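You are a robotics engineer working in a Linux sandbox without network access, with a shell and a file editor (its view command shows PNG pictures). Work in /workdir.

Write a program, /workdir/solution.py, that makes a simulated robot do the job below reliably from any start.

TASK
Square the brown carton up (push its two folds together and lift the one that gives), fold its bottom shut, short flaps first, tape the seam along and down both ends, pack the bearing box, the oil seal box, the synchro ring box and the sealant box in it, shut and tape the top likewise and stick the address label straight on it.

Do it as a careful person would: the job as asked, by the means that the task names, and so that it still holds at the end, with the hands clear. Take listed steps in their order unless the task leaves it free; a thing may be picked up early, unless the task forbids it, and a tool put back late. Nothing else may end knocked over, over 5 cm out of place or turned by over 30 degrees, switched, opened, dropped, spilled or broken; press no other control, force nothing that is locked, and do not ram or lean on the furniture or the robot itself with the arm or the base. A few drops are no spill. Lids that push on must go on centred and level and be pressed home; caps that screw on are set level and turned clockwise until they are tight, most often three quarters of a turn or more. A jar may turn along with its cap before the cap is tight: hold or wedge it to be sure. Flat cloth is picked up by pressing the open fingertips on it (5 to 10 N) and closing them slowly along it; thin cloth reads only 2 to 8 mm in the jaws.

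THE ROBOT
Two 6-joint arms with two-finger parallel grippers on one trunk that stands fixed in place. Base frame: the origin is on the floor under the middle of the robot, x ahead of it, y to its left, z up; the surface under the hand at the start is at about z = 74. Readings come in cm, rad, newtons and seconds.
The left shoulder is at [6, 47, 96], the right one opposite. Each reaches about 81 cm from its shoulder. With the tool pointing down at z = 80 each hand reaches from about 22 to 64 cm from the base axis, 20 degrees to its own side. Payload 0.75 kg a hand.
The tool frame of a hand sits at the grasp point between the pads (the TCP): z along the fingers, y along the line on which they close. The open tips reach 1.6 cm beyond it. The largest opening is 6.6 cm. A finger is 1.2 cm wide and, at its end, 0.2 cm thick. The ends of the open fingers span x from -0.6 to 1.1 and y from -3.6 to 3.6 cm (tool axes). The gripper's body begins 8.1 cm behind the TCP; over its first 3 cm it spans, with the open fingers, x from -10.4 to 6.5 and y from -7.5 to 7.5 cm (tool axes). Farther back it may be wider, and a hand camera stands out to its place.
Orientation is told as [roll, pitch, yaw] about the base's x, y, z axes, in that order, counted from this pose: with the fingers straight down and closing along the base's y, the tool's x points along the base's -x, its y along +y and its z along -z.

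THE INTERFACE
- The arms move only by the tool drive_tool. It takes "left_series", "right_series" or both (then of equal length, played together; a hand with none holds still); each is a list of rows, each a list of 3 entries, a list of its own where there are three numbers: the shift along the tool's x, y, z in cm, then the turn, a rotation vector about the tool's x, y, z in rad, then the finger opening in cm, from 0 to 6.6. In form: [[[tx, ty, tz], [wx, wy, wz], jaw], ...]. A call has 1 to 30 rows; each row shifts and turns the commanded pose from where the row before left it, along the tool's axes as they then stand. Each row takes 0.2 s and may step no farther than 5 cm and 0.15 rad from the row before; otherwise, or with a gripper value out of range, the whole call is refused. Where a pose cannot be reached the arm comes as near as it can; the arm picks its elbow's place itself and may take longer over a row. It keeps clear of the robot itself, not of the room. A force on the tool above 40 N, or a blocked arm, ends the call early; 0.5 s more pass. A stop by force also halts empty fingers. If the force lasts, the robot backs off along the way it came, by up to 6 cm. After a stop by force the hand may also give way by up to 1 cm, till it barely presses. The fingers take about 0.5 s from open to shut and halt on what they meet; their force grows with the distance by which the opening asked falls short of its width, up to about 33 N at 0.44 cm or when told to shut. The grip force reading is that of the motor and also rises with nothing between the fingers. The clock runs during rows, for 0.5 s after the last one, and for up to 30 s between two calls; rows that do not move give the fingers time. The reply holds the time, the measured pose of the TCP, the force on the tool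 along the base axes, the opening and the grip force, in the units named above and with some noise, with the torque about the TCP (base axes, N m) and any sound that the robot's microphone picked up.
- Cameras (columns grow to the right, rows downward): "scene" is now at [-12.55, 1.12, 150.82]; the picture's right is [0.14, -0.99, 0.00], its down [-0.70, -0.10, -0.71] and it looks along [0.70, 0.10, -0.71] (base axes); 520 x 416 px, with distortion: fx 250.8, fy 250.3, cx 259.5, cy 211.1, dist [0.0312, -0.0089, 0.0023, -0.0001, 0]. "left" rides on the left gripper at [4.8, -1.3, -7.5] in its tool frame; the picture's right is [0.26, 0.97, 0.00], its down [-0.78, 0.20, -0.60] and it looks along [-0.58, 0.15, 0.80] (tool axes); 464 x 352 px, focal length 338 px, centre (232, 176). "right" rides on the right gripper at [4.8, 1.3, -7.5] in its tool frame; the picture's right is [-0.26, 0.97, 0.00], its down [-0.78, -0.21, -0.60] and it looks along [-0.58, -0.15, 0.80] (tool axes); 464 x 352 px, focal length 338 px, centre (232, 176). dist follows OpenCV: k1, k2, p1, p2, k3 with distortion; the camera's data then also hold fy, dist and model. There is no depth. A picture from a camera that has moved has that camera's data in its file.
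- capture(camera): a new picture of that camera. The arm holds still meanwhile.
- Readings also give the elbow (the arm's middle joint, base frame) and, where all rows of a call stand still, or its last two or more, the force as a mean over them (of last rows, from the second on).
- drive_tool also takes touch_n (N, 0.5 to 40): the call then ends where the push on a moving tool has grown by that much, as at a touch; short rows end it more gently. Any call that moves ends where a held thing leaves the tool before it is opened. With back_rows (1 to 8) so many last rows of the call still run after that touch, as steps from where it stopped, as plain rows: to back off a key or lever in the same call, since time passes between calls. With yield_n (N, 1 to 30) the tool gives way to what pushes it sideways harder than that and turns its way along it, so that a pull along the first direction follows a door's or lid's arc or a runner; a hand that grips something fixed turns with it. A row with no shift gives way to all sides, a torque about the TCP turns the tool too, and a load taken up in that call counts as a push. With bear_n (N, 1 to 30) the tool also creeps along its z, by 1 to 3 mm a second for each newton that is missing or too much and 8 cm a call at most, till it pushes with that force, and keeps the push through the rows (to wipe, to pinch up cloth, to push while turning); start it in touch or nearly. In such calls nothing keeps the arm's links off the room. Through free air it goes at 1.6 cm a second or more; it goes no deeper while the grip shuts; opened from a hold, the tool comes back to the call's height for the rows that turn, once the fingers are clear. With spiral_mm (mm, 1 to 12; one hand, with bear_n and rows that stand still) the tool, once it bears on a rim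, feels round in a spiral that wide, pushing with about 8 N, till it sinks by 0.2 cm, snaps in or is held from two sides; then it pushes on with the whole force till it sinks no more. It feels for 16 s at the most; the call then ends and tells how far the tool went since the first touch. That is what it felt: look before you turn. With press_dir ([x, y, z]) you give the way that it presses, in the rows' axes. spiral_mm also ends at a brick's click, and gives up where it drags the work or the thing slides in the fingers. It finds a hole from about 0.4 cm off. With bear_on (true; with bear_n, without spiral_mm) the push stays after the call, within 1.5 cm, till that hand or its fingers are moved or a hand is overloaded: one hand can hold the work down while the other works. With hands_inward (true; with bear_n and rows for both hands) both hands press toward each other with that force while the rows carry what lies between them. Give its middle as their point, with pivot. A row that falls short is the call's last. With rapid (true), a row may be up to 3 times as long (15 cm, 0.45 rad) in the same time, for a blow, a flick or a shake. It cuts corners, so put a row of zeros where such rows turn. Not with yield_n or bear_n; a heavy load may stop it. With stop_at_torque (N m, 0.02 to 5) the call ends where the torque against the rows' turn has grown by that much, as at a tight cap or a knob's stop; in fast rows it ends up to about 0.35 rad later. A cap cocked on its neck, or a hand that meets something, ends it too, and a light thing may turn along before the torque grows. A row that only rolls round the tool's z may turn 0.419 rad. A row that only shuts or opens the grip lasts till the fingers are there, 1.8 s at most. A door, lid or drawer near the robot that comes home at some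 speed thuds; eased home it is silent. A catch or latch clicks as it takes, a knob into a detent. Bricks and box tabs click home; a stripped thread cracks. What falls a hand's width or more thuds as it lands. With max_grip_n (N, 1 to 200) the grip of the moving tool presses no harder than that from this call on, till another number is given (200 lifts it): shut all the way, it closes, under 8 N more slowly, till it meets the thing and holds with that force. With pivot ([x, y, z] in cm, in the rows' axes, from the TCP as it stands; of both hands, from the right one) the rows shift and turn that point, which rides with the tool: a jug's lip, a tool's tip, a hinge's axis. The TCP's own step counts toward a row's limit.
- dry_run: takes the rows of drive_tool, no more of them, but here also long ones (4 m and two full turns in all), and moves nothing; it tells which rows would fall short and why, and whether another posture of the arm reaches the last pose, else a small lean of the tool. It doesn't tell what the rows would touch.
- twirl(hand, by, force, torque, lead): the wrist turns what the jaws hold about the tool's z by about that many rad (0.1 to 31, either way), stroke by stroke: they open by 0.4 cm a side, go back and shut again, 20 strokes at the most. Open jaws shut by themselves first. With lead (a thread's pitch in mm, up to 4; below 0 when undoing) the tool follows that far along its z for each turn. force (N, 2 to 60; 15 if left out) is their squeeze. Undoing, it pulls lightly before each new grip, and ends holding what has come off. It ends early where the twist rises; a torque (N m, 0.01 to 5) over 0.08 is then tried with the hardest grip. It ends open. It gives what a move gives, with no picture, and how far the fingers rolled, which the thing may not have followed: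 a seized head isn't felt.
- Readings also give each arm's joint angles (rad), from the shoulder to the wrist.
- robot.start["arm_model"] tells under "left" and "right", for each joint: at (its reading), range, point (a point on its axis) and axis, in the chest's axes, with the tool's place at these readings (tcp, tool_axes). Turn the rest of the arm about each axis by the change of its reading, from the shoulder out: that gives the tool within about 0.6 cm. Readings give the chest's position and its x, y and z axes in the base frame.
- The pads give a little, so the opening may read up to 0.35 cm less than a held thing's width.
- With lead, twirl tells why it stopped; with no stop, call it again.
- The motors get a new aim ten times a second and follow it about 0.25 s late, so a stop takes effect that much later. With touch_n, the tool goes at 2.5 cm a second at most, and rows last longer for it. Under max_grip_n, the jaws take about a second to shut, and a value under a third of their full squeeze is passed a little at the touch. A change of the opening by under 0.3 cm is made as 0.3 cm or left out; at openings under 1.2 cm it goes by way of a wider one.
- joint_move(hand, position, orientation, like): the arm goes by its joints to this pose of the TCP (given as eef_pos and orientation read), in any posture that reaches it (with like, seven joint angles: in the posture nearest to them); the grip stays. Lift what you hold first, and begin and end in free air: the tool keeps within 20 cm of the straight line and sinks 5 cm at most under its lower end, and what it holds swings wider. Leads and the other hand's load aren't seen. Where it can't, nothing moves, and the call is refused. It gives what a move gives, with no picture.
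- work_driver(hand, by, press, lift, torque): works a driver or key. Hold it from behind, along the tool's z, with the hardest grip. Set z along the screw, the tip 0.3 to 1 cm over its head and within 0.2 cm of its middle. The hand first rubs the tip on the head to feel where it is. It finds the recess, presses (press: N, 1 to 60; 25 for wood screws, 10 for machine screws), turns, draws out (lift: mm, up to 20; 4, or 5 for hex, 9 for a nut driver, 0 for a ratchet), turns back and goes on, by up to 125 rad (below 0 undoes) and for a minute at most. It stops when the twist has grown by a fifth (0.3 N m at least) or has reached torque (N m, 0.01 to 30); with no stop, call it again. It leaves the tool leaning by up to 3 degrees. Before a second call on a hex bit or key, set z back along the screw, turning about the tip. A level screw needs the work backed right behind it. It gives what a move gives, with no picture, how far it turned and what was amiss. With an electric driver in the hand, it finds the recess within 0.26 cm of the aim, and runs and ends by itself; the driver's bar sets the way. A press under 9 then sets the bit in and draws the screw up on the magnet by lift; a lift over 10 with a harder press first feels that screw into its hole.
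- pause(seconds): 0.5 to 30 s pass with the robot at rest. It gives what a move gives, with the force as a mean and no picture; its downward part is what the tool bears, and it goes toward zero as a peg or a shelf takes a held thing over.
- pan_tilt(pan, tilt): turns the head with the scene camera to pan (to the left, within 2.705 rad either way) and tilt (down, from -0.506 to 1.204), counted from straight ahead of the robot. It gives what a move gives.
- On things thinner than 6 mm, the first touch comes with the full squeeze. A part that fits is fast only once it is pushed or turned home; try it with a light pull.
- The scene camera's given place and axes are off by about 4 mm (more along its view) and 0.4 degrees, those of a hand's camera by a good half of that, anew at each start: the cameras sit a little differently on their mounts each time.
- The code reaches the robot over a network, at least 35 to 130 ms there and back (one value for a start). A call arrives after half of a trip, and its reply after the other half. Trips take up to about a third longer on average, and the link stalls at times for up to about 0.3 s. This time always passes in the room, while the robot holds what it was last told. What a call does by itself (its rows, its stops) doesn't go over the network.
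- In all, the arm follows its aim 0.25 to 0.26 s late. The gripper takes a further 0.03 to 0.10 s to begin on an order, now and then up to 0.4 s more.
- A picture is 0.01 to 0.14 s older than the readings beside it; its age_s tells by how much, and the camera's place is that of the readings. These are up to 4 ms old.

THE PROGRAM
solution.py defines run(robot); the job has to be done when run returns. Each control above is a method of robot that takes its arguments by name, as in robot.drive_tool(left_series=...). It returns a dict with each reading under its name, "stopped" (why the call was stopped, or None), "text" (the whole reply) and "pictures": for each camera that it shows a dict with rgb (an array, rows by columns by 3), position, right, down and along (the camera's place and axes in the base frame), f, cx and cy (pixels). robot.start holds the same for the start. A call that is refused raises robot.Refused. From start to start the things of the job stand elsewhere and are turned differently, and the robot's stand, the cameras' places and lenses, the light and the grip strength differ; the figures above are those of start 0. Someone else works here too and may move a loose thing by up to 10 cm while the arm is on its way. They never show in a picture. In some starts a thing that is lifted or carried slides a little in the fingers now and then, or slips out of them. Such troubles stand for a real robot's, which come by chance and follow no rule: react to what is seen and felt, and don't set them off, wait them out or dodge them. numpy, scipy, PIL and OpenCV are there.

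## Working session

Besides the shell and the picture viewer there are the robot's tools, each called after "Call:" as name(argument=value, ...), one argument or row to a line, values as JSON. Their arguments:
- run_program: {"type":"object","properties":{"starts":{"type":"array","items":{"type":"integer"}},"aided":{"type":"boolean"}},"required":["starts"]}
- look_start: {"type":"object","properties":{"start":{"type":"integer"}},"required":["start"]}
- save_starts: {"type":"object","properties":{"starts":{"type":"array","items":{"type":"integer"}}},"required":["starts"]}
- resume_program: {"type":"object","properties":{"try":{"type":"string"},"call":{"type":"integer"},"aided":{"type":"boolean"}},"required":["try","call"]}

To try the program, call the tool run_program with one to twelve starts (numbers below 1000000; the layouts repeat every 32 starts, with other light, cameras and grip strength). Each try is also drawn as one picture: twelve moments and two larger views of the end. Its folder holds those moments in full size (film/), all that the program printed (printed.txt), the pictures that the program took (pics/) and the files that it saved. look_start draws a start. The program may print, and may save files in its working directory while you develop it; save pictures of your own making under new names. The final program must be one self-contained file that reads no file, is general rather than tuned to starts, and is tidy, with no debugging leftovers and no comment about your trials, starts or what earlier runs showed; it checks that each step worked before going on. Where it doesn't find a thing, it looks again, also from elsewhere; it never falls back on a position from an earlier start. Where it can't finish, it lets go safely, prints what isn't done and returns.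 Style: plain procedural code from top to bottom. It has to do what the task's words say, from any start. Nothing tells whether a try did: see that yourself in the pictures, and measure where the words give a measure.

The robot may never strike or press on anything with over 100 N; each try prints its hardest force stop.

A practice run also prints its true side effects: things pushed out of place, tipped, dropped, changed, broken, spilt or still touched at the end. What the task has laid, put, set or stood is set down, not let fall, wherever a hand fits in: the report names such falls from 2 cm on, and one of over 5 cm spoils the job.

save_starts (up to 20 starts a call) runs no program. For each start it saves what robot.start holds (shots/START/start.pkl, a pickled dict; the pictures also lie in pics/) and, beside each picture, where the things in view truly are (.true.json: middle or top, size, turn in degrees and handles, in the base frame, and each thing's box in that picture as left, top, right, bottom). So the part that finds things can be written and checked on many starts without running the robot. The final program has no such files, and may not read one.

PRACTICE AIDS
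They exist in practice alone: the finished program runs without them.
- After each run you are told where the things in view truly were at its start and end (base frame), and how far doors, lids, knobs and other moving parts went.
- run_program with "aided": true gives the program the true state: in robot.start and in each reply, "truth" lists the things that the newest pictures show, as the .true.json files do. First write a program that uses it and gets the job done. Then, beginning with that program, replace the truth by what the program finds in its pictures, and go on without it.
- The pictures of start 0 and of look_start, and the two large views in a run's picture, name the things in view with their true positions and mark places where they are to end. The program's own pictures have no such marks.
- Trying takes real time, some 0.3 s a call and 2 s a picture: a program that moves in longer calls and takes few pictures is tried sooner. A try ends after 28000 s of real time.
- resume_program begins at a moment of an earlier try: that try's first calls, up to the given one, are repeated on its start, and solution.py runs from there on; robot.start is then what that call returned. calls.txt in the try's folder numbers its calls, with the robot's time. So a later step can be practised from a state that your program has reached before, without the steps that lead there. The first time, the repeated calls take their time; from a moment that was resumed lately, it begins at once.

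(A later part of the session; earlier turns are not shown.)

```bash
cd /workdir; cat src/f_pack.py src/h_job.py; cat src/z_dbg.py | head -130
```

```text
# ---------------------------------------------------------------- packing

# Three boxes go on the carton's floor, so far along it, and the long one on top of the first two
SLOTS, UPPER_SLOT = (-6.3, 0.0, 6.5), -3.0
# With the TCP any lower, the gripper's body would jam between the long walls
LOWEST_IN_CARTON = TABLE + 3.8


def splay_long_flaps():
    """Bend both long flaps outward at once, so that a hand passes between them. The right fingers hook theirs from
    above; the left ones, which have farther to reach, lie flatter and bear on the edge."""
    def on_flap(hand, share, above=0.0):
        tilt, press = (1.05, 1.5) if hand == 'left' else (0.45, 0.3)
        start = state['carton'][hand] + 9 * (hand == 'right')
        return on_long_flap(hand, *carton_pose(), start + share * (-44 - start), -above or press, -2, 2.0, FLAP, tilt)

    state['folds'].update(left=(-42, 9), right=(-42, 9))
    see_flaps()
    for hand in HANDS:
        travel(hand, on_flap(hand, 0, 5.5))
    confirm_carton()
    for hand in HANDS:
        steer(hand, [on_flap(hand, 0, above) for above in (3.5, 2)])
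    for share in (0, 0.3, 0.55, 0.8, 1):
        move(6, **{hand: on_flap(hand, share) for hand in HANDS})
        for hand in HANDS:
            correct(hand, [UP], 0.5)
        #D brief('splay', *HANDS)
    for share, above in ((0.6, 1), (0.5, 6)):
        move(6, **{hand: on_flap(hand, share, above) for hand in HANDS})
    expect_carton(left=-20, right=-22)
    see_flaps()
    need(max(state['carton']['left'], state['carton']['right']) < -10, 'the long flaps do not stay apart')


def ready_for_packing():
    persist(splay_long_flaps)
    if state['carton']['place'][1] > free_place(packing=True)[1] + 3:
        persist(slide_carton, free_place(packing=True), WORK_YAW)


def gripping(top, yaw, size, tilt, off=0.0):
    """The pose that holds a box, given by the middle of its top; the box stands out by off on the camera's side."""
    return tip_at(top - off * heading(yaw) - min(size[2] - 0.75, 1.9) * UP, tilted(heading(yaw), tilt, np.pi))


def ease(hand, pose):
    """How comfortably a hand gets down to a pose; below 0 it doesn't."""
    p, R = pose[:2]
    return min(slack(hand, p, R), slack(hand, p + 7 * UP, R), 0.1 * clearance(hand, joints_for(hand, p + 3 * UP, R))[0], 0.25)


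def grip_yaws(yaw, size):
    return yaw + np.arange(0, 2 * np.pi, np.pi / 2 if size[0] == size[1] else np.pi)


def relay_spot():
    """A free place on the table that both hands reach."""
    spots = np.array([(x, y, TABLE) for x in np.arange(32, 46.0) for y in np.arange(-22, 14.0, 0.5)])
    room = [weight * (reach - np.linalg.norm(level(spots - SHOULDER[hand]), axis=1))
            for hand, weight, reach in (('right', 0.3, 57), ('left', 0.2, 66))]
    room += [plan_distance(spots, name) - margin for name, margin in (('board', 5), ('carton', 6))]
    return spots[np.min(room, 0).argmax()]


def need_box(name, held):
    if not held:
        state['fallen'].add(name)
        raise Again('the %s is not well in the hand' % name)


def pick(hand, name, top, yaw, size, tilt, off):
    """Take a box from above, by where the hand's own camera sees it, first from farther off and then from close by.
    A finger that lands on the box shifts the hand; the next try is the other way."""
    above = lambda height: gripping(top + height * UP, yaw, size, tilt, off)
    depth = top[2] - above(0)[0][2] + TCP_TO_TIP
    p, R = above(depth + 6)
    glance = R @ turn((0, 1, 0), 0.11)
    travel(hand, (p + WRIST_TO_TCP * (glance - R)[:, 2], glance, OPEN))
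    for reach, heights in ((4.5, (3.3, 2.8)), (2.5, (1.8,))):
        seen = see_box_closely(hand, name, top, yaw, size, reach)
        #D print('pick', name, hand, 'top', top, 'close', seen and (seen[0] - top, np.degrees(seen[1] - yaw).round()), 'true', true_of(name)); mark()
        if seen is not None and np.linalg.norm(level(seen[0] - top)) < reach:
            top, yaw = level(seen[0]) + top[2] * UP, seen[1]
        elif reach < 3:
            state['fallen'].discard(name)
            raise Again('the %s is not as it seemed from afar' % name)
        steer(hand, [above(depth + height) for height in heights], 6)
    aside = None
    for shift in (0.6, -1.1, 0.0):
        steer(hand, [above(depth + height) for height in (1.3, 1.0, 0.8)], 6)
        trim = state['trim'][hand]
        steer(hand, [above(depth - 0.5), above(0)], 6)
        (p, R), p_now = above(0), measured(hand)[0]
        if p_now[2] - p[2] < 0.62 * depth:
            break
        #D print('landed on the box', (p_now - p) @ R)
        aside = np.sign((p - p_now) @ R[:, 1]) * R[:, 1] if aside is None else aside
        state['trim'][hand], top = trim, top + shift * aside
        move(6, **{hand: shifted(hand, (depth + 2.2) * UP)})
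    else:
        raise Again('the fingers do not get round the %s' % name)
    set_jaw(hand, 0)
    #D print('gap', gap(hand), true_of(name))
    need_box(name, abs(gap(hand) + 0.1 - size[1]) < 0.8)
    move(**{hand: shifted(hand, 7 * UP)})
    need_box(name, gap(hand) > 1.2)


def set_down(hand, name, pose, above):
    p, R = pose
    need_box(name, gap(hand) > 1.2)
    for z in (above - 1, 3, 1.2, 0.4, 0.0):
        steer(hand, [(p + z * UP, R)])
        if gap(hand) < 1.2 or z < 2 and measured(hand)[0][2] > state['aim'][hand][0][2]:
            break
    #D print('down', true_of(name))
    held = gap(hand)
    set_jaw(hand, min(OPEN, held + 1.7))
    move(**{hand: (p + above * UP, R)})
    need_box(name, held > 1.2)


def relay(name, top, yaw, size):
    """Bring a box within the right hand's reach."""
    spot = relay_spot() + size[2] * UP
    _, at_pick, at_spot, tilt = max(
        (min(ease('left', gripping(top, a, size, tilt)), ease('left', gripping(spot, b, size, tilt))) - 0.1 * abs(tilt), a, b, tilt)
        for tilt in (0, 0.15, -0.15, 0.3, -0.3, 0.45, -0.45) for a in grip_yaws(yaw, size) for b in np.arange(0, 6.2, np.pi / 4))
    #D print('relay', spot, round(_, 2), tilt)
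    pick('left', name, top, at_pick, size, tilt, 0.0)
    travel('left', gripping(spot + 7 * UP, at_spot, size, tilt))
    set_down('left', name, gripping(spot, at_spot, size, tilt), 7)
    park('left')


def in_carton(name):
    """Whether the right hand's camera, over the open carton, sees a box's colour on the carton's floor."""
    middle, f = carton_pose()
    if np.linalg.norm(level(measured('right')[0] - middle)) > 9:
        travel('right', viewing('right', middle + 27 * UP - 3 * f, middle) + (OPEN,))
    picture = look('right')
    floor = np.array([(x, y, -2.5) for x in np.arange(-10, 10.1, 0.5) for y in np.arange(-7, 7.1, 0.5)])
    seen = sample(coloured(picture, BOXES[name][0]), project(picture, middle + floor @ turn(UP, bearing(f)).T)).sum() / 4
    #D print('in carton', name, seen, true_of(name))
    return seen > 2.5


def slot_for(size):
    """Where a box goes along the carton, and how high what it lies on there is. A box on its edge goes where none
    comes on top."""
    if size[0] > 2 * size[1]:
        return UPPER_SLOT, max(state['packed'].get(slot, 2.0) for slot in SLOTS[:2])
    free = [slot for slot in SLOTS if slot not in state['packed']]
    return free[-1 if size[2] > size[1] else 0], 0.0


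def pack(name):
    if loose_box(look(), name) is None and in_carton(name):
        state['packed'][slot_for(BOXES[name][1])[0]] = BOXES[name][1][2]
        return
    for relayed in (False, True):
        top, yaw, size = see_box(name)
        along, rest = slot_for(size)
        off, lean = (1.2, 0.12) if abs(along) > 5 else (0.0, 0.0)
        ease_there, at_pick, tilt = max((ease('right', gripping(top, a, size, t, off)) - 0.2 * abs(t - lean), a, t)
                                        for t in lean + vec(0, -0.12, 0.12) for a in grip_yaws(yaw, size))
        #D print(name, top, size, 'right ease %.2f' % ease_there)
        if ease_there > 0.03 or relayed:
            break
        park('right')
        relay(name, top, yaw, size)
    pick('right', name, top, at_pick, size, tilt, off)
    for _ in range(2):
        see_carton()
        middle, f = carton_pose()
        place = level(middle) + along * f + (TABLE + 2 * CARD + rest + size[2]) * UP
        place[2] += max(0.0, LOWEST_IN_CARTON - gripping(place, 0.0, size, lean)[0][2])
        pose = gripping(place, bearing(f if along > 0 else -f), size, lean, off)
        above = TABLE + 21 + size[2] - place[2]
        if np.linalg.norm(measured('right')[0] - pose[0] - above * UP) > 3:
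            travel('right', (pose[0] + above * UP, pose[1]))
    set_down('right', name, pose, above)
    need(in_carton(name), 'the %s is not in the carton' % name)
    state['packed'][along] = size[2]


# ---------------------------------------------------------------- the job

def let_go(hand):
    """Set down what a hand holds, and lift the hand."""
    restart(hand, measured(hand))
    if state['jaw'][hand] == 0 and gap(hand) > 0.2:
        for _ in range(30):
            height = measured(hand)[0][2]
            if move(6, **{hand: shifted(hand, -1.2 * UP)}) or measured(hand)[0][2] - state['goal'][hand][0][2] > 1.0 \
                    and height - measured(hand)[0][2] < 0.3:
                break
        set_jaw(hand, OPEN)
        restart(hand, measured(hand))
    p, R = measured(hand)
    lift = max((z for z in range(2, 12, 2) if slack(hand, p + z * UP, R, joints(hand)[4] < 0) > 0 and p[2] + z < 112), default=0)
    move(8, **{hand: (p + lift * UP, R)})


def persist(step, *arguments, hands=HANDS):
    """Do a step, beginning it anew with free hands where it hasn't worked."""
    for tries_left in reversed(range(5)):
        try:
            return step(*arguments)
        except Again as trouble:
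            if not tries_left:
                raise
            print('Once more, as', trouble)
            for hand in hands:
                let_go(hand)
            for hand in hands:
                park(hand)


def turn_over():
    persist(tip_on_end)
    persist(set_upright)


def run(robot):
    steps = [('finding the things', survey),
             ('making way for the carton', make_way),
             ('squaring the carton up', square_up),
             ('standing it bottom up', stand_up),
             ('keeping the board in its place', make_way),
             ('shutting and taping its bottom', shut_and_tape),
             ('turning it over', turn_over),
             ('opening its top', ready_for_packing),
             *(('packing the ' + name, pack, name) for name in BOXES),
             ('shutting and taping its top', shut_and_tape),
             ('putting the label on', put_label_on),
             ('pressing the label down', press_label),
             ('seeing the board in its place', make_way)]
    begin(robot)
    for done, (what, *step) in enumerate(steps):
        #D if done < FIRST: continue
        #D if done > LAST: return print('ENDED EARLY as asked')
        try:
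            #D mark('%d %s' % (done, what))
            persist(*step)
        except (Failed, robot.Refused) as trouble:
            for hand in HANDS:
                let_go(hand)
            print('Stopped, as %s. Not done: %s.' % (trouble, ', '.join(step[0] for step in steps[done:])))
            return
    print('The job is done.')


# ================= development aids
import pickle, copy, glob, os, sys, time, warnings
warnings.simplefilter('ignore')
np.set_printoptions(precision=2, suppress=True, linewidth=190, legacy='1.25')
Rot = Rotation
DBG = {'n': 0, 'log': {}, 'calls': [], 'marks': {}, 'truth': {}}
DBGV = False
T0, WALL = time.time(), 3600
QUIET = True
FROM = ()
FIRST, LAST = 0, 99
class Proxy:
    def __init__(s, r): s.r = r; s.start = r.start; s.Refused = r.Refused
    def __getattr__(s, name):
        f = getattr(s.r, name)
        def g(**k):
            if time.time() - T0 > WALL: raise SystemExit('WALL TIME')
            try: out = f(**k)
            except s.Refused as e:
                DBG['n'] += 1; print('REFUSED', name, str(e)[:200]); raise
            DBG['n'] += 1
            if out.get('stopped'): print('#%d STOP' % DBG['n'], name, out['stopped'][:110])
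            if 'out of reach' in out['text'] and DBG['n'] > DBG.get('oor', -99) + 25: DBG['oor'] = DBG['n']; print('#%d OUT OF REACH' % DBG['n'], [l[:5] + l[58:120] for l in out['text'].split('\n') if 'out of reach' in l])
            snd = [l[:100] for l in out['text'].split('\n') if l.startswith('heard') and 'thud' in l]
            if snd: print('#%d' % DBG['n'], snd)
            DBG['calls'].append((DBG['n'], name, copy.deepcopy(state.get('aim')), {a: b for a, b in k.items() if 'series' not in a}, {a: b for a, b in out.items() if a != 'pictures'}, copy.deepcopy({a: state[a] for a in ('aim', 'goal', 'trim', 'jaw') if a in state})))
            if 'truth' in out: DBG['truth'] = {t['name'].replace('brown carton ', ''): t for t in out['truth']}
            if name == 'capture': mark()
            return out
        return g
def mark(tag=''):
    DBG['log'][DBG['n']] = copy.deepcopy({k: ({a: b for a, b in v.items() if a != 'pictures'} if k == 'reply' else v) for k, v in state.items() if k != 'robot'})
    if tag: DBG['marks'][tag] = DBG['n']; print('MARK', tag, 'call', DBG['n'], 't %.0f' % state['reply'].get('clock', 0), 'cpu %.0f' % time.process_time())
def force(h):
    r = state['reply']; return np.array(r.get(h + '_mean force', r[h + '_contact_force']), float)
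def rep(tag, *hands):
    mark()
    for h in hands or HANDS:
        p, R = measured(h); a, Ra = state['goal'][h]
        print('#%d %s %s tip' % (DBG['n'], tag, h[0]), tip(h).round(1), 'miss', (p - a).round(1), np.degrees(rotvec(R @ Ra.T)).round(0), 'trim', state['trim'][h][:3].round(1), 'F', force(h).round(0), 'gap', gap(h), 'q', joints(h).round(1))
def true_carton(T):
    th = None
    for k in ('left wall', 'right wall'):
        if k in T: th = np.radians(T[k]['now'])
    if 'back wall' in T: th = np.radians(180 - T['back wall']['now'])
    if th is None: th = np.pi / 2
    X, Y, Z = np.eye(3); e = vec(np.cos(th), 0, np.sin(th)); ne = vec(-np.sin(th), 0, np.cos(th))
    mid = {'front': (11 * X - .175 * Z, -X, 5.05), 'right': (22 * X + 7.5 * e - .175 * ne, -e, 4.68), 'back': (11 * X + 15 * e + .175 * Z, X, 5.05), 'left': (7.5 * e + .175 * ne, e, 4.68)}
    m, w = [], []
    for n, (c, ax, d) in mid.items():
        for end, sg in (('bottom', -1), ('top', 1)):
            t = T.get('%s %s flap' % (n, end))
            if t: m += [c + sg * d * Y, c + sg * d * Y - sg * 6 * ax]; w += [vec(*t['pivot']), vec(*t['pivot']) + 6 * vec(*t['axis'])]
        t = T.get(n + ' wall')
        if t: m += [c, c - 6 * Y]; w += [vec(*t['centre']), vec(*t['centre']) + 6 * vec(*t['axis'])]
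    assert len(m) > 2
    m, w = np.array(m), np.array(w)
    R = Rot.align_vectors(w - w.mean(0), m - m.mean(0))[0].as_matrix()
    o = w.mean(0) - R @ m.mean(0)
    return o, R, th
def true_line():
    T = DBG['truth']
    try: o, R, th = true_carton(T)
    except Exception as e: return 'no truth'
    c = o + R @ vec(11 + 7.5 * np.cos(th), 0, 7.5 * np.sin(th))
    return 'c %s yaw %.0f up %.0f/%.0f th %.0f ' % (c.round(1), np.degrees(bearing(R[:, 0])), np.degrees(np.arcsin(R[2, 0])), np.degrees(np.arcsin(R[2, 1])), np.degrees(th)) + ' '.join('%s%s%.0f' % (k[0], k.split()[1][0].upper(), t['now']) for k, t in sorted(T.items()) if 'flap' in k and abs(t['now']) > 1.5)
def brief(tag='', *hands):
    mark(); print('#%d' % DBG['n'], tag, true_line(), *['%s %s' % (h[0], tip(h).round(1)) for h in hands])
def saw(c, ranges):
    print('#%d SAW' % DBG['n'], c['place'][:2].round(1), 'yaw %.0f share %.2f' % (np.degrees(c['yaw']), c['share']), *['%s %.0f' % (k, c[k]) for k in ranges], '|', true_line())
def tape_st(tag):
    top, f = carton_pose(); top = top + 5.4 * UP
    T = DBG['truth']; B = np.stack([f, np.cross(UP, f), UP]); p, R = measured('right'); o, Gm = held_gun(state['hold'])
    true = ''
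    if 'red tape gun' in T:
        t = T['red tape gun']; d = vec(*t['centre']) - vec(*t['handles'][0])
        G = Rot.align_vectors([d, Gm[:, 1]], [vec(9.35, 1.7, 0), vec(0, 1, 0)], weights=[1, 10])[0].as_matrix()
        true = (B @ (vec(*t['centre']) + G @ vec(14.15, -5.05, 0) - top)).round(1)
    mark(); print('#%d' % DBG['n'], tag, 'nom', (B @ (o - top)).round(1), 'true', true, 'tz %.1f' % state['trim']['right'][2], gap('right'), true_line().split(' th ')[0][2:], DBG.pop('tape', ''))
def true_of(name):
    t = DBG['truth'].get(name); return t and (t['centre'], t['yaw'], t.get('tilt'))
real_run = main = run
def run(robot):
    robot = Proxy(robot)
    out = sys.stdout; sys.stdout = open('out.txt', 'w', buffering=1)
    try:
        if FROM:
            if isinstance(FROM, dict):
                st = int(os.getcwd().split('start')[-1]); globals()['FROM'] = (FROM[st][0], st, FROM[st][1])
                if len(FROM) and 'STEP' in globals(): globals()['FIRST'] = STEP[st]
            begin(robot)
            d = glob.glob('/workdir/runs/%03d_start%d' % FROM[:2])[0]
            old = pickle.load(open(d + '/log.pkl', 'rb'))
            state.update(old['log'][max(k for k in old['log'] if k <= FROM[2])]); DBG['n'] = FROM[2]
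            if FROM[2] not in old['log']:
                c = [c for c in old['calls'] if c[0] == FROM[2]][0]
                state.update(c[5] if len(c) > 5 else dict(aim=c[2]))
            DBG['log'] = {k: v for k, v in old['log'].items() if k <= FROM[2]}
            if 'left_eef_pos' in robot.start: state['reply'] = robot.start
            globals()['begin'] = lambda robot: None
            main(robot)
        else: real_run(robot)
    except (Failed, SystemExit) as e: print('FAILED', e)
    except Exception:
        import traceback; print('CRASH', traceback.format_exc()[-900:])
    finally:
        if QUIET: robot.r.pan_tilt(pan=2.6, tilt=-0.4)
        mark(); pickle.dump(DBG, open('log.pkl', 'wb')); sys.stdout.close(); sys.stdout = out
        print(open('out.txt').read().split('\n')[-2][:200])
LENIENT = False
_check_tape = check_tape
def check_tape():
    try: _check_tape()
    except Again as e:
        key = ('tapefail', state['carton']['lower']); DBG[key] = DBG.get(key, 0) + 1
        if not LENIENT or 'open' in str(e) or ('seam' in str(e) and DBG[key] < 2): raise
        print('IGNORED', e)
```

```bash
cd /workdir; cat /tmp/t47.py; python3 /tmp/t47.py 100 | head -70; diff -r /tmp/src_100 src && echo same
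```

```text
import re,sys,glob,numpy as np
num=r'\[([-\d. e]+)\]'
v=lambda s:np.array(s.split(),float)
for run in sys.argv[1:]:
  for d in sorted(glob.glob('/workdir/runs/%s_start*'%run)):
    try: txt=open(d+'/out.txt').read()
    except Exception: continue
    for part in txt.split('\nhold [')[1:]:
        h=v(part.split(']')[0]); row=[]
        for tag in ('hover','beside','wall[ \d]*','on','over','top','lean \d+ skew [\d.]+','(?:not )?stuck 0.2','cut'):
            ms=list(re.finditer(r'#\d+ ('+tag+') nom '+num+' true '+num,part))
            for m in ms[:2 if tag=='top' else 1]: row.append('%s%4.1f'%(m.group(1)[0] if tag[0]!='(' else m.group(1)[0].upper(),v(m.group(3))[1]-v(m.group(2))[1]))
        b=re.search(r'bias '+num,part); e=re.search(r'handle '+num,part); r=re.search(r'tape seam ([\d.]+) near ([\d.]+)(?:\nfar tail ([\d.]+))?',part); l=re.search(r'lean (\d+) skew ([\d.]+)',part)
        print(d[-3:],'h%.1f b%.1f'%(h[2],v(b.group(1))[2]),' '.join(row),'| end %s'%(e and '%.1f'%(v(e.group(1))[2]-v(b.group(1))[2]-h[2])),l and l.group(1)+'/'+l.group(2)[1:],r and ' '.join(x[:4].replace('1.00','1') for x in r.groups() if x))
112 h0.6 b-1.9 h 0.7 b 0.8 w 0.6 o 0.4 o 1.0 t 1.0 t 1.4 l 1.3 S 0.5 c 0.5 | end 5.5 68/.00 1 1 0.71
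112 h0.1 b-0.1 h 0.6 b 0.8 w 0.4 o 0.5 o 1.4 t 1.3 t 1.2 l 0.7 S-0.3 c-0.3 | end 3.3 68/.00 1 1 1
117 h0.1 b-0.3 h 0.6 b 0.6 w 0.6 o 0.3 o 0.5 t 0.7 t 0.7 l 2.0 N 2.1 c 0.8 | end 0.4 68/.00 0.78 0.00
117 h-0.3 b-0.2 h 0.5 b 0.5 w 0.6 o 0.6 o 0.8 t 1.2 t 1.2 l 2.3 N 2.2 c 1.0 | end 1.6 68/.00 0.85 0.00
117 h0.1 b-0.4 h 0.5 b 0.4 w 0.5 o 0.3 o 1.0 t 0.5 t 0.3 l 1.7 S 1.4 c 0.0 | end 3.6 68/.00 1 1 1
117 h-0.4 b-1.1 h 0.9 b 1.0 w 1.1 o 1.0 o 1.3 t 1.8 t 1.4 l 2.5 N 2.4 c 2.0 | end 2.0 68/.00 1 1 0.00
117 h-0.4 b-0.3 h 1.1 b 1.0 w 0.9 o 1.1 o 2.4 t 2.3 t 1.5 l 2.4 N 2.5 c 2.1 | end 1.4 65/.00 1 1 0.00
117 h-0.3 b-0.9 h 0.9 b 0.9 w 1.0 o 1.1 o 2.0 t 2.4 t 1.5 l 2.3 N 2.4 c 1.3 | end 1.5 65/.00 1 1 0.00
117 h-0.3 b-1.1 h 0.9 b 1.0 w 1.1 o 1.1 o 2.0 t 1.9 t 1.3 l 2.1 N 1.9 c 0.3 | end 4.2 68/.00 1 1 0.57
121 h1.9 b0.0 h 0.6 b 0.4 w 0.3 o 0.4 o 0.6 t 0.8 t 0.7 l 1.3 N 1.1 c 1.8 | end 4.0 56/.00 1 0.00
121 h1.9 b-0.1 h 0.4 b 0.4 w 0.1 o 0.3 o 1.4 t 0.8 t 0.8 l 1.4 S 1.0 c 1.0 | end 3.8 59/.00 1 0.71
121 h1.1 b-0.3 h 0.3 b 0.3 w-0.1 o 0.1 o 0.6 t 0.9 t 1.1 l 1.5 N 1.9 c 1.8 | end 4.3 65/.00 1 1 1
121 h3.4 b-2.5 h 0.3 b 0.1 w 0.3 o 0.2 o 1.1 t 0.8 t 0.4 l 1.3 N 0.8 c 0.6 | end 6.1 65/.00 1 1 1
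133 h2.9 b-3.6 h 1.3 b 1.4 w 1.6 o 1.3 o 1.8 t 1.8 t 1.8 l 2.1 N 5.0 c 4.6 | end 6.9 56/.16 1 0.00
133 h0.2 b-1.5 h 0.7 b 0.9 w 0.8 o 0.9 o 1.3 t 0.8 t 0.8 l 1.3 S 0.8 c 0.1 | end 5.0 59/.00 1 1 1
133 h0.4 b-1.1 h 0.8 b 0.8 w 1.0 o 0.9 o 1.3 t 0.8 t 0.8 l 1.4 S 0.4 c 0.0 | end 1.9 68/.00 1 1 1
135 h-0.6 b0.1 h 0.5 b 0.5 w 0.7 o 0.6 o 0.6 t 0.7 t 0.6 l 1.1 S 0.0 c-0.8 | end 1.4 68/.00 1 1 1
135 h-1.3 b0.6 h 0.9 b 1.4 w 1.2 o 1.2 o 1.1 t 0.9 t 0.9 l 1.7 N 1.5 c 1.0 | end 1.4 68/.00 0.96 1 0.29
135 h-1.5 b1.3 h 1.0 b 1.1 w 1.2 o 1.2 o 0.7 t 0.5 t 0.6 l 1.3 S 0.8 c-1.2 | end 1.9 68/.00 1 1 1
137 h2.0 b-1.8 h 0.4 b 0.4 w-0.1 o 0.0 o 0.6 t 0.2 t 0.2 l 0.9 S 0.9 c 0.8 | end 4.6 59/.08 1 0.71
137 h0.9 b-0.0 h 0.1 b 0.3 w 0.4 o 0.6 o 1.1 t 0.7 t 0.5 l 1.1 S 1.0 c 0.3 | end 2.7 59/.04 1 1 1
137 h0.3 b-0.6 h 0.2 b 0.3 w 0.6 o 0.7 o 0.6 t 0.6 t 0.6 l 1.1 N 4.4 c 4.3 | end -2.1 56/.24 1 0.00
137 h1.5 b-0.4 h-0.1 b 0.1 w-0.4 o-0.1 o 0.5 t 0.4 t 0.4 l 1.1 N 2.4 c 2.8 | end 2.6 56/.20 1 1 1
140 h2.2 b-2.6 h-1.2 b-1.1 w-0.9 o-0.7 o-0.8 t-1.5 t-2.2 l-1.2 S-1.5 c-1.5 | end 2.2 68/.00 0.85 0.71
140 h2.0 b-1.9 h-1.1 b-1.0 w-0.8 o-0.4 o-0.6 t-1.6 t-1.3 l-0.9 S-1.5 c-2.0 | end 3.1 68/.00 1 1 1
140 h2.0 b-1.5 h-1.1 b-1.1 w-0.8 o-0.3 o-0.4 t-1.9 t-2.6 l-1.5 S-2.3 c-3.9 | end 1.8 59/.00 0.26 0.86
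140 h1.5 b-0.3 h-0.5 b-0.7 w-0.4 o 0.6 o 0.3 t-1.0 t-1.6 l 0.0 S-0.2 c-0.3 | end 3.5 59/.00 1 1 1
146 h2.4 b-0.4 h 0.0 b-0.2 w-0.2 o-0.3 o 0.8 t 0.8 t 0.5 l 1.3 S 1.8 c 1.0 | end 4.0 59/.00 1 1 0.43
146 h1.1 b0.4 h 0.6 b 0.7 w 0.9 o 1.1 o 2.4 t 1.9 t 1.7 l 2.3 N 2.0 c 1.7 | end 3.1 59/.00 1 1 1
146 h0.8 b-0.1 h 1.1 b 1.0 w 0.7 o 1.0 o 1.2 t 1.3 t 0.9 l 1.6 S 0.7 c-0.2 | end 3.8 65/.00 1 1 1
148 h0.9 b-0.7 h 0.1 b 0.1 w 0.4 o 0.5 o 0.8 t-0.7 t-2.9 l 1.8 S-1.2 c-1.3 | end 2.5 68/.00 0.52 0.71
148 h0.8 b-0.2 h 0.2 b 0.1 w 0.3 o 0.2 o 0.5 t 0.3 t 0.0 l 1.0 S-0.2 c 0.0 | end 3.0 68/.00 1 1 1
148 h1.0 b-1.8 h 0.3 b 0.2 w 0.5 o 0.6 o 0.7 t 0.9 t 0.6 l 1.2 S 0.5 c 0.1 | end 4.5 62/.00 1 1 1
151 h4.1 b-1.3 h-1.4 b-1.2 w-1.1 o-0.8 o-0.7 t-1.0 t-1.0 l-1.0 S-1.2 c-1.2 | end 3.1 56/.04 1 1 1
151 h4.3 b-2.1 h-1.3 b-1.1 w-0.8 o-0.4 o 0.3 t-0.3 t-0.5 l-1.2 S-2.2 c-2.6 | end -0.4 56/.00 1 1 1
156 h1.0 b-0.2 h 0.2 b 0.5 w 0.5 o 0.9 o 1.0 t-0.1 t-0.5 l-0.5 S-0.6 c-0.9 | end 2.9 59/.00 1 1 1
156 h1.8 b-0.2 h-0.1 b 0.1 w 0.4 o 0.8 o 0.7 t 0.6 t 0.3 l-0.3 N-0.2 c-0.3 | end -2.7 56/.00 1 1 1
159 h-0.4 b0.3 h 0.2 b 0.4 w 0.8 o 0.9 o 1.0 t 0.6 t 0.2 l 1.0 S 0.1 c-0.4 | end 4.8 68/.00 1 1 1
159 h-0.3 b0.3 h 0.3 b 0.8 w 0.8 o 1.1 o 1.2 t 0.3 t 0.2 l 0.8 S 0.7 c 0.3 | end 4.7 68/.00 1 1 1
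same/tmp/t47.py:10: SyntaxWarning: invalid escape sequence '\d'
  for tag in ('hover','beside','wall[ \d]*','on','over','top','lean \d+ skew [\d.]+','(?:not )?stuck 0.2','cut'):
/tmp/t47.py:10: SyntaxWarning: invalid escape sequence '\d'
  for tag in ('hover','beside','wall[ \d]*','on','over','top','lean \d+ skew [\d.]+','(?:not )?stuck 0.2','cut'):
```

```bash
cd /workdir; cat src/a_core.py
```

```text
"""Erect, tape, pack, close and label a carton with a two-armed robot. Lengths in cm, angles in rad."""
import cv2
import numpy as np
from scipy import optimize
from scipy.spatial.transform import Rotation

TABLE = 74.0
UP = np.array([0.0, 0.0, 1.0])
HANDS = ('left', 'right')
SIDE = {'left': 1, 'right': -1}

# The arms
SHOULDER = {'left': np.array([6.0, 47.0, 96.0]), 'right': np.array([6.0, -47.0, 96.0])}
UPPER_ARM, FOREARM, WRIST_TO_TCP, ELBOW_KINK = 30.59, 30.0, 20.0, 0.196
TCP_TO_TIP = 1.6
OPEN = 6.6
POINTING_DOWN = np.diag([-1.0, 1.0, -1.0])
# Balls that cover a hand, in tool axes: x, y, z, radius
HAND_BALLS = np.array([[0, s * y, z, r] for s in (-1, 1) for y, z, r in
                       ((0.3, 0.6, 1.0), (3.3, 0.6, 1.0), (1.5, -2, 1.6), (4.0, -2, 1.6), (2, -5.5, 2.3),
                        (4.8, -5.5, 2.3), (2, -10.3, 3.0), (5.4, -10.3, 3.0))]
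                      + [[-8, 0, -11, 3.0], [-4.5, 0, -13.5, 3.0], [4.8, 0, -9, 2.2], [0, 0, -15, 3.8], [0, 0, -20, 3.8]])
# Edges of the left arm's foot on the robot's base, as x, y of both ends
BASE_TOP, BASE_COLOUR = 83.3, np.array([1.0, 1.0, 1.04])
ARM_FOOT = np.array([[2.5, 37.25, 9.5, 37.25], [10.75, 37.55, 15.35, 42.15], [1.5, 37.8, -2.1, 41.4],
                     [3.7, 41.25, 8.3, 41.25], [9.2, 41.5, 12.2, 44.5], [3.1, 41.8, 0.9, 44.0]])

# The carton, measured between its creases
LENGTH, WIDTH, HEIGHT, FLAP, CARD = 22.0, 15.0, 10.1, 7.5, 0.35

state = {}


class Failed(Exception):
    """A step can't be done; the message says which."""


class Again(Failed):
    """A step has not worked, but may when it is begun anew."""


def need(condition, trouble):
    if not condition:
        raise Again(trouble)


# ---------------------------------------------------------------- geometry

def vec(*values):
    return np.array(values, float)


def unit(v):
    return np.asarray(v, float) / np.linalg.norm(v)


def level(v):
    return np.asarray(v, float) * (1, 1, 0)


def heading(angle):
    return vec(np.cos(angle), np.sin(angle), 0)


def bearing(v):
    return np.arctan2(v[1], v[0])


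def wrap(angle, period=2 * np.pi):
    return (angle + period / 2) % period - period / 2


def turn(axis, angle):
    return Rotation.from_rotvec(unit(axis) * angle).as_matrix()


def rotvec(R):
    return Rotation.from_matrix(R).as_rotvec()


def frame(z, y):
    z = unit(z)
    y = unit(y - z * (y @ z))
    return np.stack([np.cross(y, z), y, z], 1)


def tilted(toward, tilt, roll=0.0):
    """Tool axes with the fingers tilted from straight down toward a level direction, closing level at roll 0."""
    return frame(-UP * np.cos(tilt) + toward * np.sin(tilt), np.cross(UP, toward)) @ turn(UP, roll)


def tip_at(point, R, *jaw):
    """The pose that has the middle of the fingertips at a point."""
    return (np.asarray(point, float) - TCP_TO_TIP * R[:, 2], R) + jaw


# ---------------------------------------------------------------- kinematics

def joints_for(hand, p, R, flip=False):
    """Waist, shoulder, elbow and three wrist angles for a pose."""
    wrist = p - WRIST_TO_TCP * R[:, 2] - SHOULDER[hand]
    bend = np.arccos(np.clip((wrist @ wrist - UPPER_ARM ** 2 - FOREARM ** 2) / (2 * UPPER_ARM * FOREARM), -1, 1))
    lean = (np.arctan2(np.hypot(*wrist[:2]), wrist[2])
            - np.arctan2(FOREARM * np.sin(bend), UPPER_ARM + FOREARM * np.cos(bend)))
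    M = (turn(UP, bearing(wrist)) @ turn((0, 1, 0), lean + bend)).T @ R
    twist, pitch, roll = np.arctan2(M[1, 2], M[0, 2]), np.arccos(np.clip(M[2, 2], -1, 1)), np.arctan2(M[2, 1], -M[2, 0])
    if flip:
        twist, pitch, roll = wrap(twist + np.pi), -pitch, wrap(roll + np.pi)
    return vec(bearing(wrist), lean - ELBOW_KINK, bend + ELBOW_KINK, twist, pitch, roll)


def slack(hand, p, R, flip=False):
    """How far a pose is inside the joint ranges; below 0 it is out of reach."""
    q = joints_for(hand, p, R, flip)
    return min(1.2 - q[1], q[2] - 0.55, 3.05 - q[2], 3.05 - abs(q[3]), 2.15 - q[4], q[4] + 1.8, 3.05 - abs(q[5]))


def comfort(hand, poses, flip=False):
    """How far a series of poses keeps from the joints' limits, and from making a joint jump."""
    q = np.array([joints_for(hand, *pose[:2], flip) for pose in poses])
    return min(min(slack(hand, *pose[:2], flip) for pose in poses), 0.3 * (1.3 - np.abs(np.diff(q, axis=0)).max()))


def arm_at(hand, q):
    """TCP, tool axes and the forearm's direction for rows of joint angles."""
    q = np.atleast_2d(q)
    upper = Rotation.from_euler('ZY', np.stack([q[:, 0], q[:, 1] + ELBOW_KINK], 1)).as_matrix()
    fore = Rotation.from_euler('ZY', np.stack([q[:, 0], q[:, 1] + q[:, 2]], 1)).as_matrix()
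    R = fore @ Rotation.from_euler('ZYZ', q[:, 3:]).as_matrix()
    p = SHOULDER[hand] + UPPER_ARM * upper[:, :, 2] + FOREARM * fore[:, :, 2] + WRIST_TO_TCP * R[:, :, 2]
    return p, R, fore[:, :, 2]


def arm_balls(hand, q):
    """Centres (rows by balls by 3) and radii of balls that cover the hand and forearm."""
    p, R, fore = arm_at(hand, q)
    centres = p[:, None] + np.einsum('nij,kj->nki', R, HAND_BALLS[:, :3])
    forearm = centres[:, -1:] - fore[:, None] * vec(6, 12, 18, 24, 30)[:, None]
    return np.concatenate([centres, forearm], 1), np.r_[HAND_BALLS[:, 3], [3.6] * 5]


def plan_distance(points, *names):
    """How far points are from the nearest of some obstacles, seen from above."""
    return np.min([np.linalg.norm(np.maximum(np.abs(level(points - middle) @ axes) - np.asarray(size) / 2, 0), axis=-1)
                   for middle, axes, size in map(state['obstacles'].get, names)], 0)


def clearance(hand, q, names=None):
    """For rows of joint angles, the least distance to the other arm, and to all obstacles or the named ones."""
    centres, radii = arm_balls(hand, q)
    nearest = np.full(len(centres), 99.0)
    for middle, axes, size in map(state['obstacles'].get, names or state['obstacles']):
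        outside = np.abs((centres - middle) @ axes) - np.asarray(size) / 2
        distance = np.linalg.norm(np.maximum(outside, 0), axis=2) + np.minimum(outside.max(2), 0)
        nearest = np.minimum(nearest, (distance - radii).min(1))
    others, other_radii = arm_balls(other(hand), joints(other(hand)))
    between = np.linalg.norm(centres[:, :, None] - others[0], axis=3) - radii[:, None] - other_radii
    return np.minimum(nearest, between.min((1, 2)))


# ---------------------------------------------------------------- readings

def other(hand):
    return 'left' if hand == 'right' else 'right'


def measured(hand):
    reply = state['reply']
    return (np.array(reply[hand + '_eef_pos'], float),
            Rotation.from_euler('xyz', reply[hand + '_orientation']).as_matrix() @ POINTING_DOWN)


def tip(hand):
    p, R = measured(hand)
    return p + TCP_TO_TIP * R[:, 2]


def gap(hand):
    return state['reply'][hand + '_finger_gap']


def joints(hand):
    q = state['reply'][hand + '_joint angles']
    sign = -SIDE[hand]
    return vec(sign * q[0], q[1], q[3], sign * q[4], q[5], sign * q[6])


# ---------------------------------------------------------------- motion
# For each hand, 'goal' is the pose wanted, 'trim' the shift and turn added to it against sag and
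# friction, 'sag' the part of that which it needs in free air, and 'aim' the pose that the robot was last told.

def begin(robot):
    state.update(robot=robot, reply=robot.start, goal={}, aim={}, trim={}, sag={}, heard='', jaw={h: OPEN for h in HANDS})
    state.update({'camera error': np.zeros(6), 'white balance': 1.0, 'slide error': 0.0, 'fallen': set(), 'packed': {},
                  'strips': [], 'torn': False, 'far end bare': False})
    state['obstacles'] = {'table': (vec(60, 0, TABLE - 10), np.eye(3), (200, 300, 20)),
                          'robot base': (vec(-2.2, 0, 73.3), np.eye(3), (40, 120, 20)),
                          'leaflet and wall': (vec(92, 0, 90), np.eye(3), (40, 300, 32))}
    for hand in HANDS:
        restart(hand, measured(hand))


def restart(hand, pose):
    state['goal'][hand] = state['aim'][hand] = pose
    state['trim'][hand] = np.zeros(6)
    state['sag'][hand] = 0.0


def drive(paths, **options):
    """Play rows of (position, axes, opening) for one hand or both; returns why the robot stopped, if it did."""
    for first in range(0, max(map(len, paths.values())), 30):
        series = {}
        for hand, path in paths.items():
            rows = []
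            for p1, R1, jaw in path[first:first + 30]:
                p, R = state['aim'][hand]
                rows.append([(R.T @ (p1 - p)).tolist(), rotvec(R.T @ R1).tolist(), float(jaw)])
                state['aim'][hand] = (p1, R1)
            series[hand + '_series'] = rows
        reply = state['reply'] = state['robot'].drive_tool(**series, **options)
        state['heard'] += ''.join(line for line in reply['text'].splitlines() if line.startswith('heard'))
        if reply['stopped'] or 'out of reach' in reply['text']:
            for hand in paths:
                restart(hand, measured(hand))
            if reply['stopped']:
                keep_pressing([hand for hand in HANDS if hand not in paths])
            return reply['stopped'] or 'out of reach'
    return None


def keep_pressing(hands):
    """A stop lets both arms go slack; give a hand that had no part in it its push back."""
    for hand in hands:
        (p, R), (p_now, R_now) = state['aim'][hand], measured(hand)
        step = [(R_now.T @ (p - state['sag'][hand] * UP - p_now) / 4).tolist(), [0.0] * 3, float(state['jaw'][hand])]
        state['aim'][hand] = (p, R_now)
        state['reply'] = state['robot'].drive_tool(**{hand + '_series': [step] * 4})
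        if state['reply']['stopped']:
            for either in HANDS:
                restart(either, measured(either))


def move(speed=12.0, spin=0.6, **arguments):
    """Straight moves: left= and right= take a pose (position, axes[, opening]) or a list of them."""
    routes = {h: arguments.pop(h) for h in HANDS if h in arguments}
    routes = {h: [route] if isinstance(route, tuple) else route for h, route in routes.items()}
    last = {h: state['aim'][h] for h in routes}
    paths = {h: [] for h in routes}
    for i in range(max(map(len, routes.values()))):
        steps = {}
        for hand, route in routes.items():
            p, R, *jaw = route[min(i, len(route) - 1)]
            state['goal'][hand], trim = (p, R), state['trim'][hand]
            state['jaw'][hand] = jaw[0] if jaw else state['jaw'][hand]
            R = Rotation.from_rotvec(trim[3:]).as_matrix() @ R
            steps[hand] = (p + trim[:3] - last[hand][0], rotvec(last[hand][1].T @ R))
        seconds = max(max(np.linalg.norm(d) / speed, np.linalg.norm(w) / spin) for d, w in steps.values())
        count = max(1, int(np.ceil(seconds / 0.2)))
        for hand, (d, w) in steps.items():
            p, R = last[hand][:2]
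            paths[hand] += [(p + d * k / count, R @ Rotation.from_rotvec(w * k / count).as_matrix(), state['jaw'][hand])
                            for k in range(1, count + 1)]
            last[hand] = paths[hand][-1]
    return drive(paths, **arguments)


def correct(hand, pressing=(), gain=0.8):
    """Add what the hand misses its goal by to its trim, except along the directions in which it presses."""
    (p, R), (p_now, R_now) = state['goal'][hand], measured(hand)
    miss = p - p_now
    for direction in pressing:
        miss = miss - direction * (miss @ direction)
    limit = np.repeat([6.5, 0.15], 3)
    state['trim'][hand] = np.clip(state['trim'][hand] + gain * np.r_[miss, rotvec(R @ R_now.T)], -limit, limit)
    if not pressing:
        state['sag'][hand] = np.clip(state['trim'][hand][2], 0, 1.3)


def steer(hand, poses, speed=8.0, pressing=()):
    """Go through the poses one call at a time, correcting after each. Joint friction alone can stop a call, so
    a stopped one is tried once more."""
    for pose in poses:
        trim = state['trim'][hand]
        if move(speed, **{hand: pose}):
            state['trim'][hand] = trim
            if move(speed / 2, **{hand: pose}):
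                return
        correct(hand, pressing)


def stand_firm(hand):
    """Let a hand that presses on something push back against what moves it aside."""
    if np.linalg.norm(level(measured(hand)[0] - state['goal'][hand][0])) > 0.25:
        correct(hand, [UP], 1.0)
        move(5, **{hand: state['goal'][hand]})


def press_down(hand, depth=4.2):
    """Aim a hand that rests on something so far below where it is, or less far where that is too much.
    Where it then stands becomes its goal."""
    goal, trim = state['goal'][hand], state['trim'][hand].copy()
    for _ in range(5):
        trim[2] = measured(hand)[0][2] - depth - goal[0][2]
        state['trim'][hand] = trim.copy()
        if move(4, **{hand: goal}):
            depth *= 0.85
        elif measured(hand)[0][2] - state['aim'][hand][0][2] > depth - 0.4:
            break
    aside = level(measured(hand)[0] - state['goal'][hand][0])
    state['goal'][hand] = shifted(hand, aside)
    state['trim'][hand][:3] -= aside


def bear_down(hand, pose):
    """Keep the push that the hand exerts, and add to it till the hand is down at the pose; tells whether it is nearly."""
    state['trim'][hand][:3] = state['aim'][hand][0] - pose[0]
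    for _ in range(3):
        if move(5, **{hand: pose}) or measured(hand)[0][2] < pose[0][2] + 0.15:
            break
        correct(hand, gain=1.0)
    return measured(hand)[0][2] < pose[0][2] + 0.6


def shifted(hand, by, *jaw):
    p, R = state['goal'][hand]
    return (p + by, R) + jaw


def withdraw(hand, *shifts):
    """Take a hand away through shifts from where it is; where the arm can't go straight, by its joints."""
    p, R = state['goal'][hand]
    if move(8, **{hand: [(p + shift, R) for shift in shifts]}):
        for shift in shifts:
            if (p + shift)[2] > measured(hand)[0][2] + 1:
                joint_move(hand, raised(hand, joints_for(hand, p + shift, R, joints(hand)[4] < 0), 0))


def set_jaw(hand, opening, **options):
    state['jaw'][hand] = opening
    return drive({hand: [state['aim'][hand] + (opening,)] * 4}, **options)


def joint_move(hand, q):
    """Go to joint angles along a straight line in joint space, in halves where the robot refuses the whole."""
    p, R, _ = arm_at(hand, q)
    sign = -SIDE[hand]
    like = [float(a) for a in (sign * q[0], q[1], 0.0, q[2], sign * q[3], q[4], sign * q[5])]
    try:
        state['reply'] = state['robot'].joint_move(
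            hand=hand, position=p[0].tolist(), like=like,
            orientation=Rotation.from_matrix(R[0] @ POINTING_DOWN).as_euler('xyz').tolist())
    except state['robot'].Refused as refusal:
        if np.abs(q - joints(hand)).max() < 0.4:
            raise Again('the %s arm has no way on: %s' % (hand, refusal))
        joint_move(hand, (q + joints(hand)) / 2)
        joint_move(hand, q)
        return
    restart(hand, measured(hand) if state['reply']['stopped'] else (p[0], R[0]))
    if state['reply']['stopped']:
        keep_pressing([other(hand)])


def raised(hand, q, lift):
    """Joint angles with the tool higher up, and drawn toward the shoulder as far as that takes."""
    p, R, _ = arm_at(hand, q)
    wrist = p[0] - WRIST_TO_TCP * R[0][:, 2] + lift * UP - SHOULDER[hand]
    wrist[:2] *= min(1.0, np.sqrt(max(57.0 ** 2 - wrist[2] ** 2, 400)) / np.hypot(*wrist[:2]))
    lifted = joints_for(hand, SHOULDER[hand] + wrist + WRIST_TO_TCP * R[0][:, 2], R[0], q[4] < 0)
    if np.abs(lifted[3:] - q[3:]).max() > 1.2 or lifted[4] > 2.1 or np.abs(lifted[3:]).max() > 3.05:
        lifted[3:] = q[3:]
    return lifted


def travel(hand, pose, flip=False):
    """Go from free air to a pose in free air, lifting the way as far as it takes to pass clear of everything."""
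    if slack(hand, *pose[:2], flip) < -0.1:
        raise Failed('the %s arm does not reach %s' % (hand, np.round(pose[0])))
    start, end = joints(hand), joints_for(hand, *pose[:2], flip)
    along = np.linspace(0, 1, 24)[:, None]
    at_start, at_end = clearance(hand, start)[0], clearance(hand, end)[0]
    best = None
    for first, second in sorted(((a, b) for a in range(0, 36, 7) for b in range(0, 36, 7)), key=sum):
        stops = [start] + [raised(hand, q, lift) for q, lift in ((start, first), (end, second)) if lift] + [end]
        q = np.concatenate([a + (b - a) * along for a, b in zip(stops, stops[1:])])
        wanted = np.minimum(4.0, np.minimum(at_start - 0.5 + 6 * np.abs(q - start).max(1),
                                            at_end - 0.5 + 6 * np.abs(q - end).max(1)))
        spare = (clearance(hand, q) - wanted).min()
        if best is None or spare > best[0]:
            best = (spare, stops)
        if spare >= 0:
            break
    for q in best[1][1:]:
        joint_move(hand, q)
    if len(pose) > 2 and pose[2] != state['jaw'][hand]:
        set_jaw(hand, pose[2])


def park(hand):
    """Put a hand up at its own side, out of the way and out of the scene camera's view of the work."""
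    place = vec(30, 50 * SIDE[hand], 108)
    if np.linalg.norm(measured(hand)[0] - place) > 5:
        travel(hand, (place, tilted(heading(0), 0.5)))


def viewing(hand, eye, target):
    """The most comfortable pose that has a hand's camera at one point, looking at another."""
    place, along = vec(4.8, -1.3 * SIDE[hand], -7.5), vec(-0.58, 0.15 * SIDE[hand], 0.8)
    mount = frame(along, vec(0, 1, 0))
    axes = [frame(target - eye, vec(0.6, 0.8, 0)) @ turn(UP, spin) @ mount.T for spin in np.arange(0, 6.2, 0.3)]
    return max(((eye - R @ place, R) for R in axes),
               key=lambda pose: min(slack(hand, *pose), 0.05 * clearance(hand, joints_for(hand, *pose))[0]))


def feel_table(hand, pose, heights=(3.0, 1.5)):
    """Lower a hand to a pose that rests on the table; returns how much higher it reads there than expected."""
    p, R = pose[:2]
    steer(hand, [(p + z * UP, R) for z in heights])
    sunk = []
    for z in np.arange(heights[-1] - 0.7, -3.0, -0.5):
        height = measured(hand)[0][2]
        stopped = move(5, **{hand: (p + z * UP, R)})
        sunk.append(height - measured(hand)[0][2])
        if stopped or sunk[-1] < 0.1 and (max(sunk) > 0.25 or len(sunk) > 2):
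            break
    return measured(hand)[0][2] - p[2]
```

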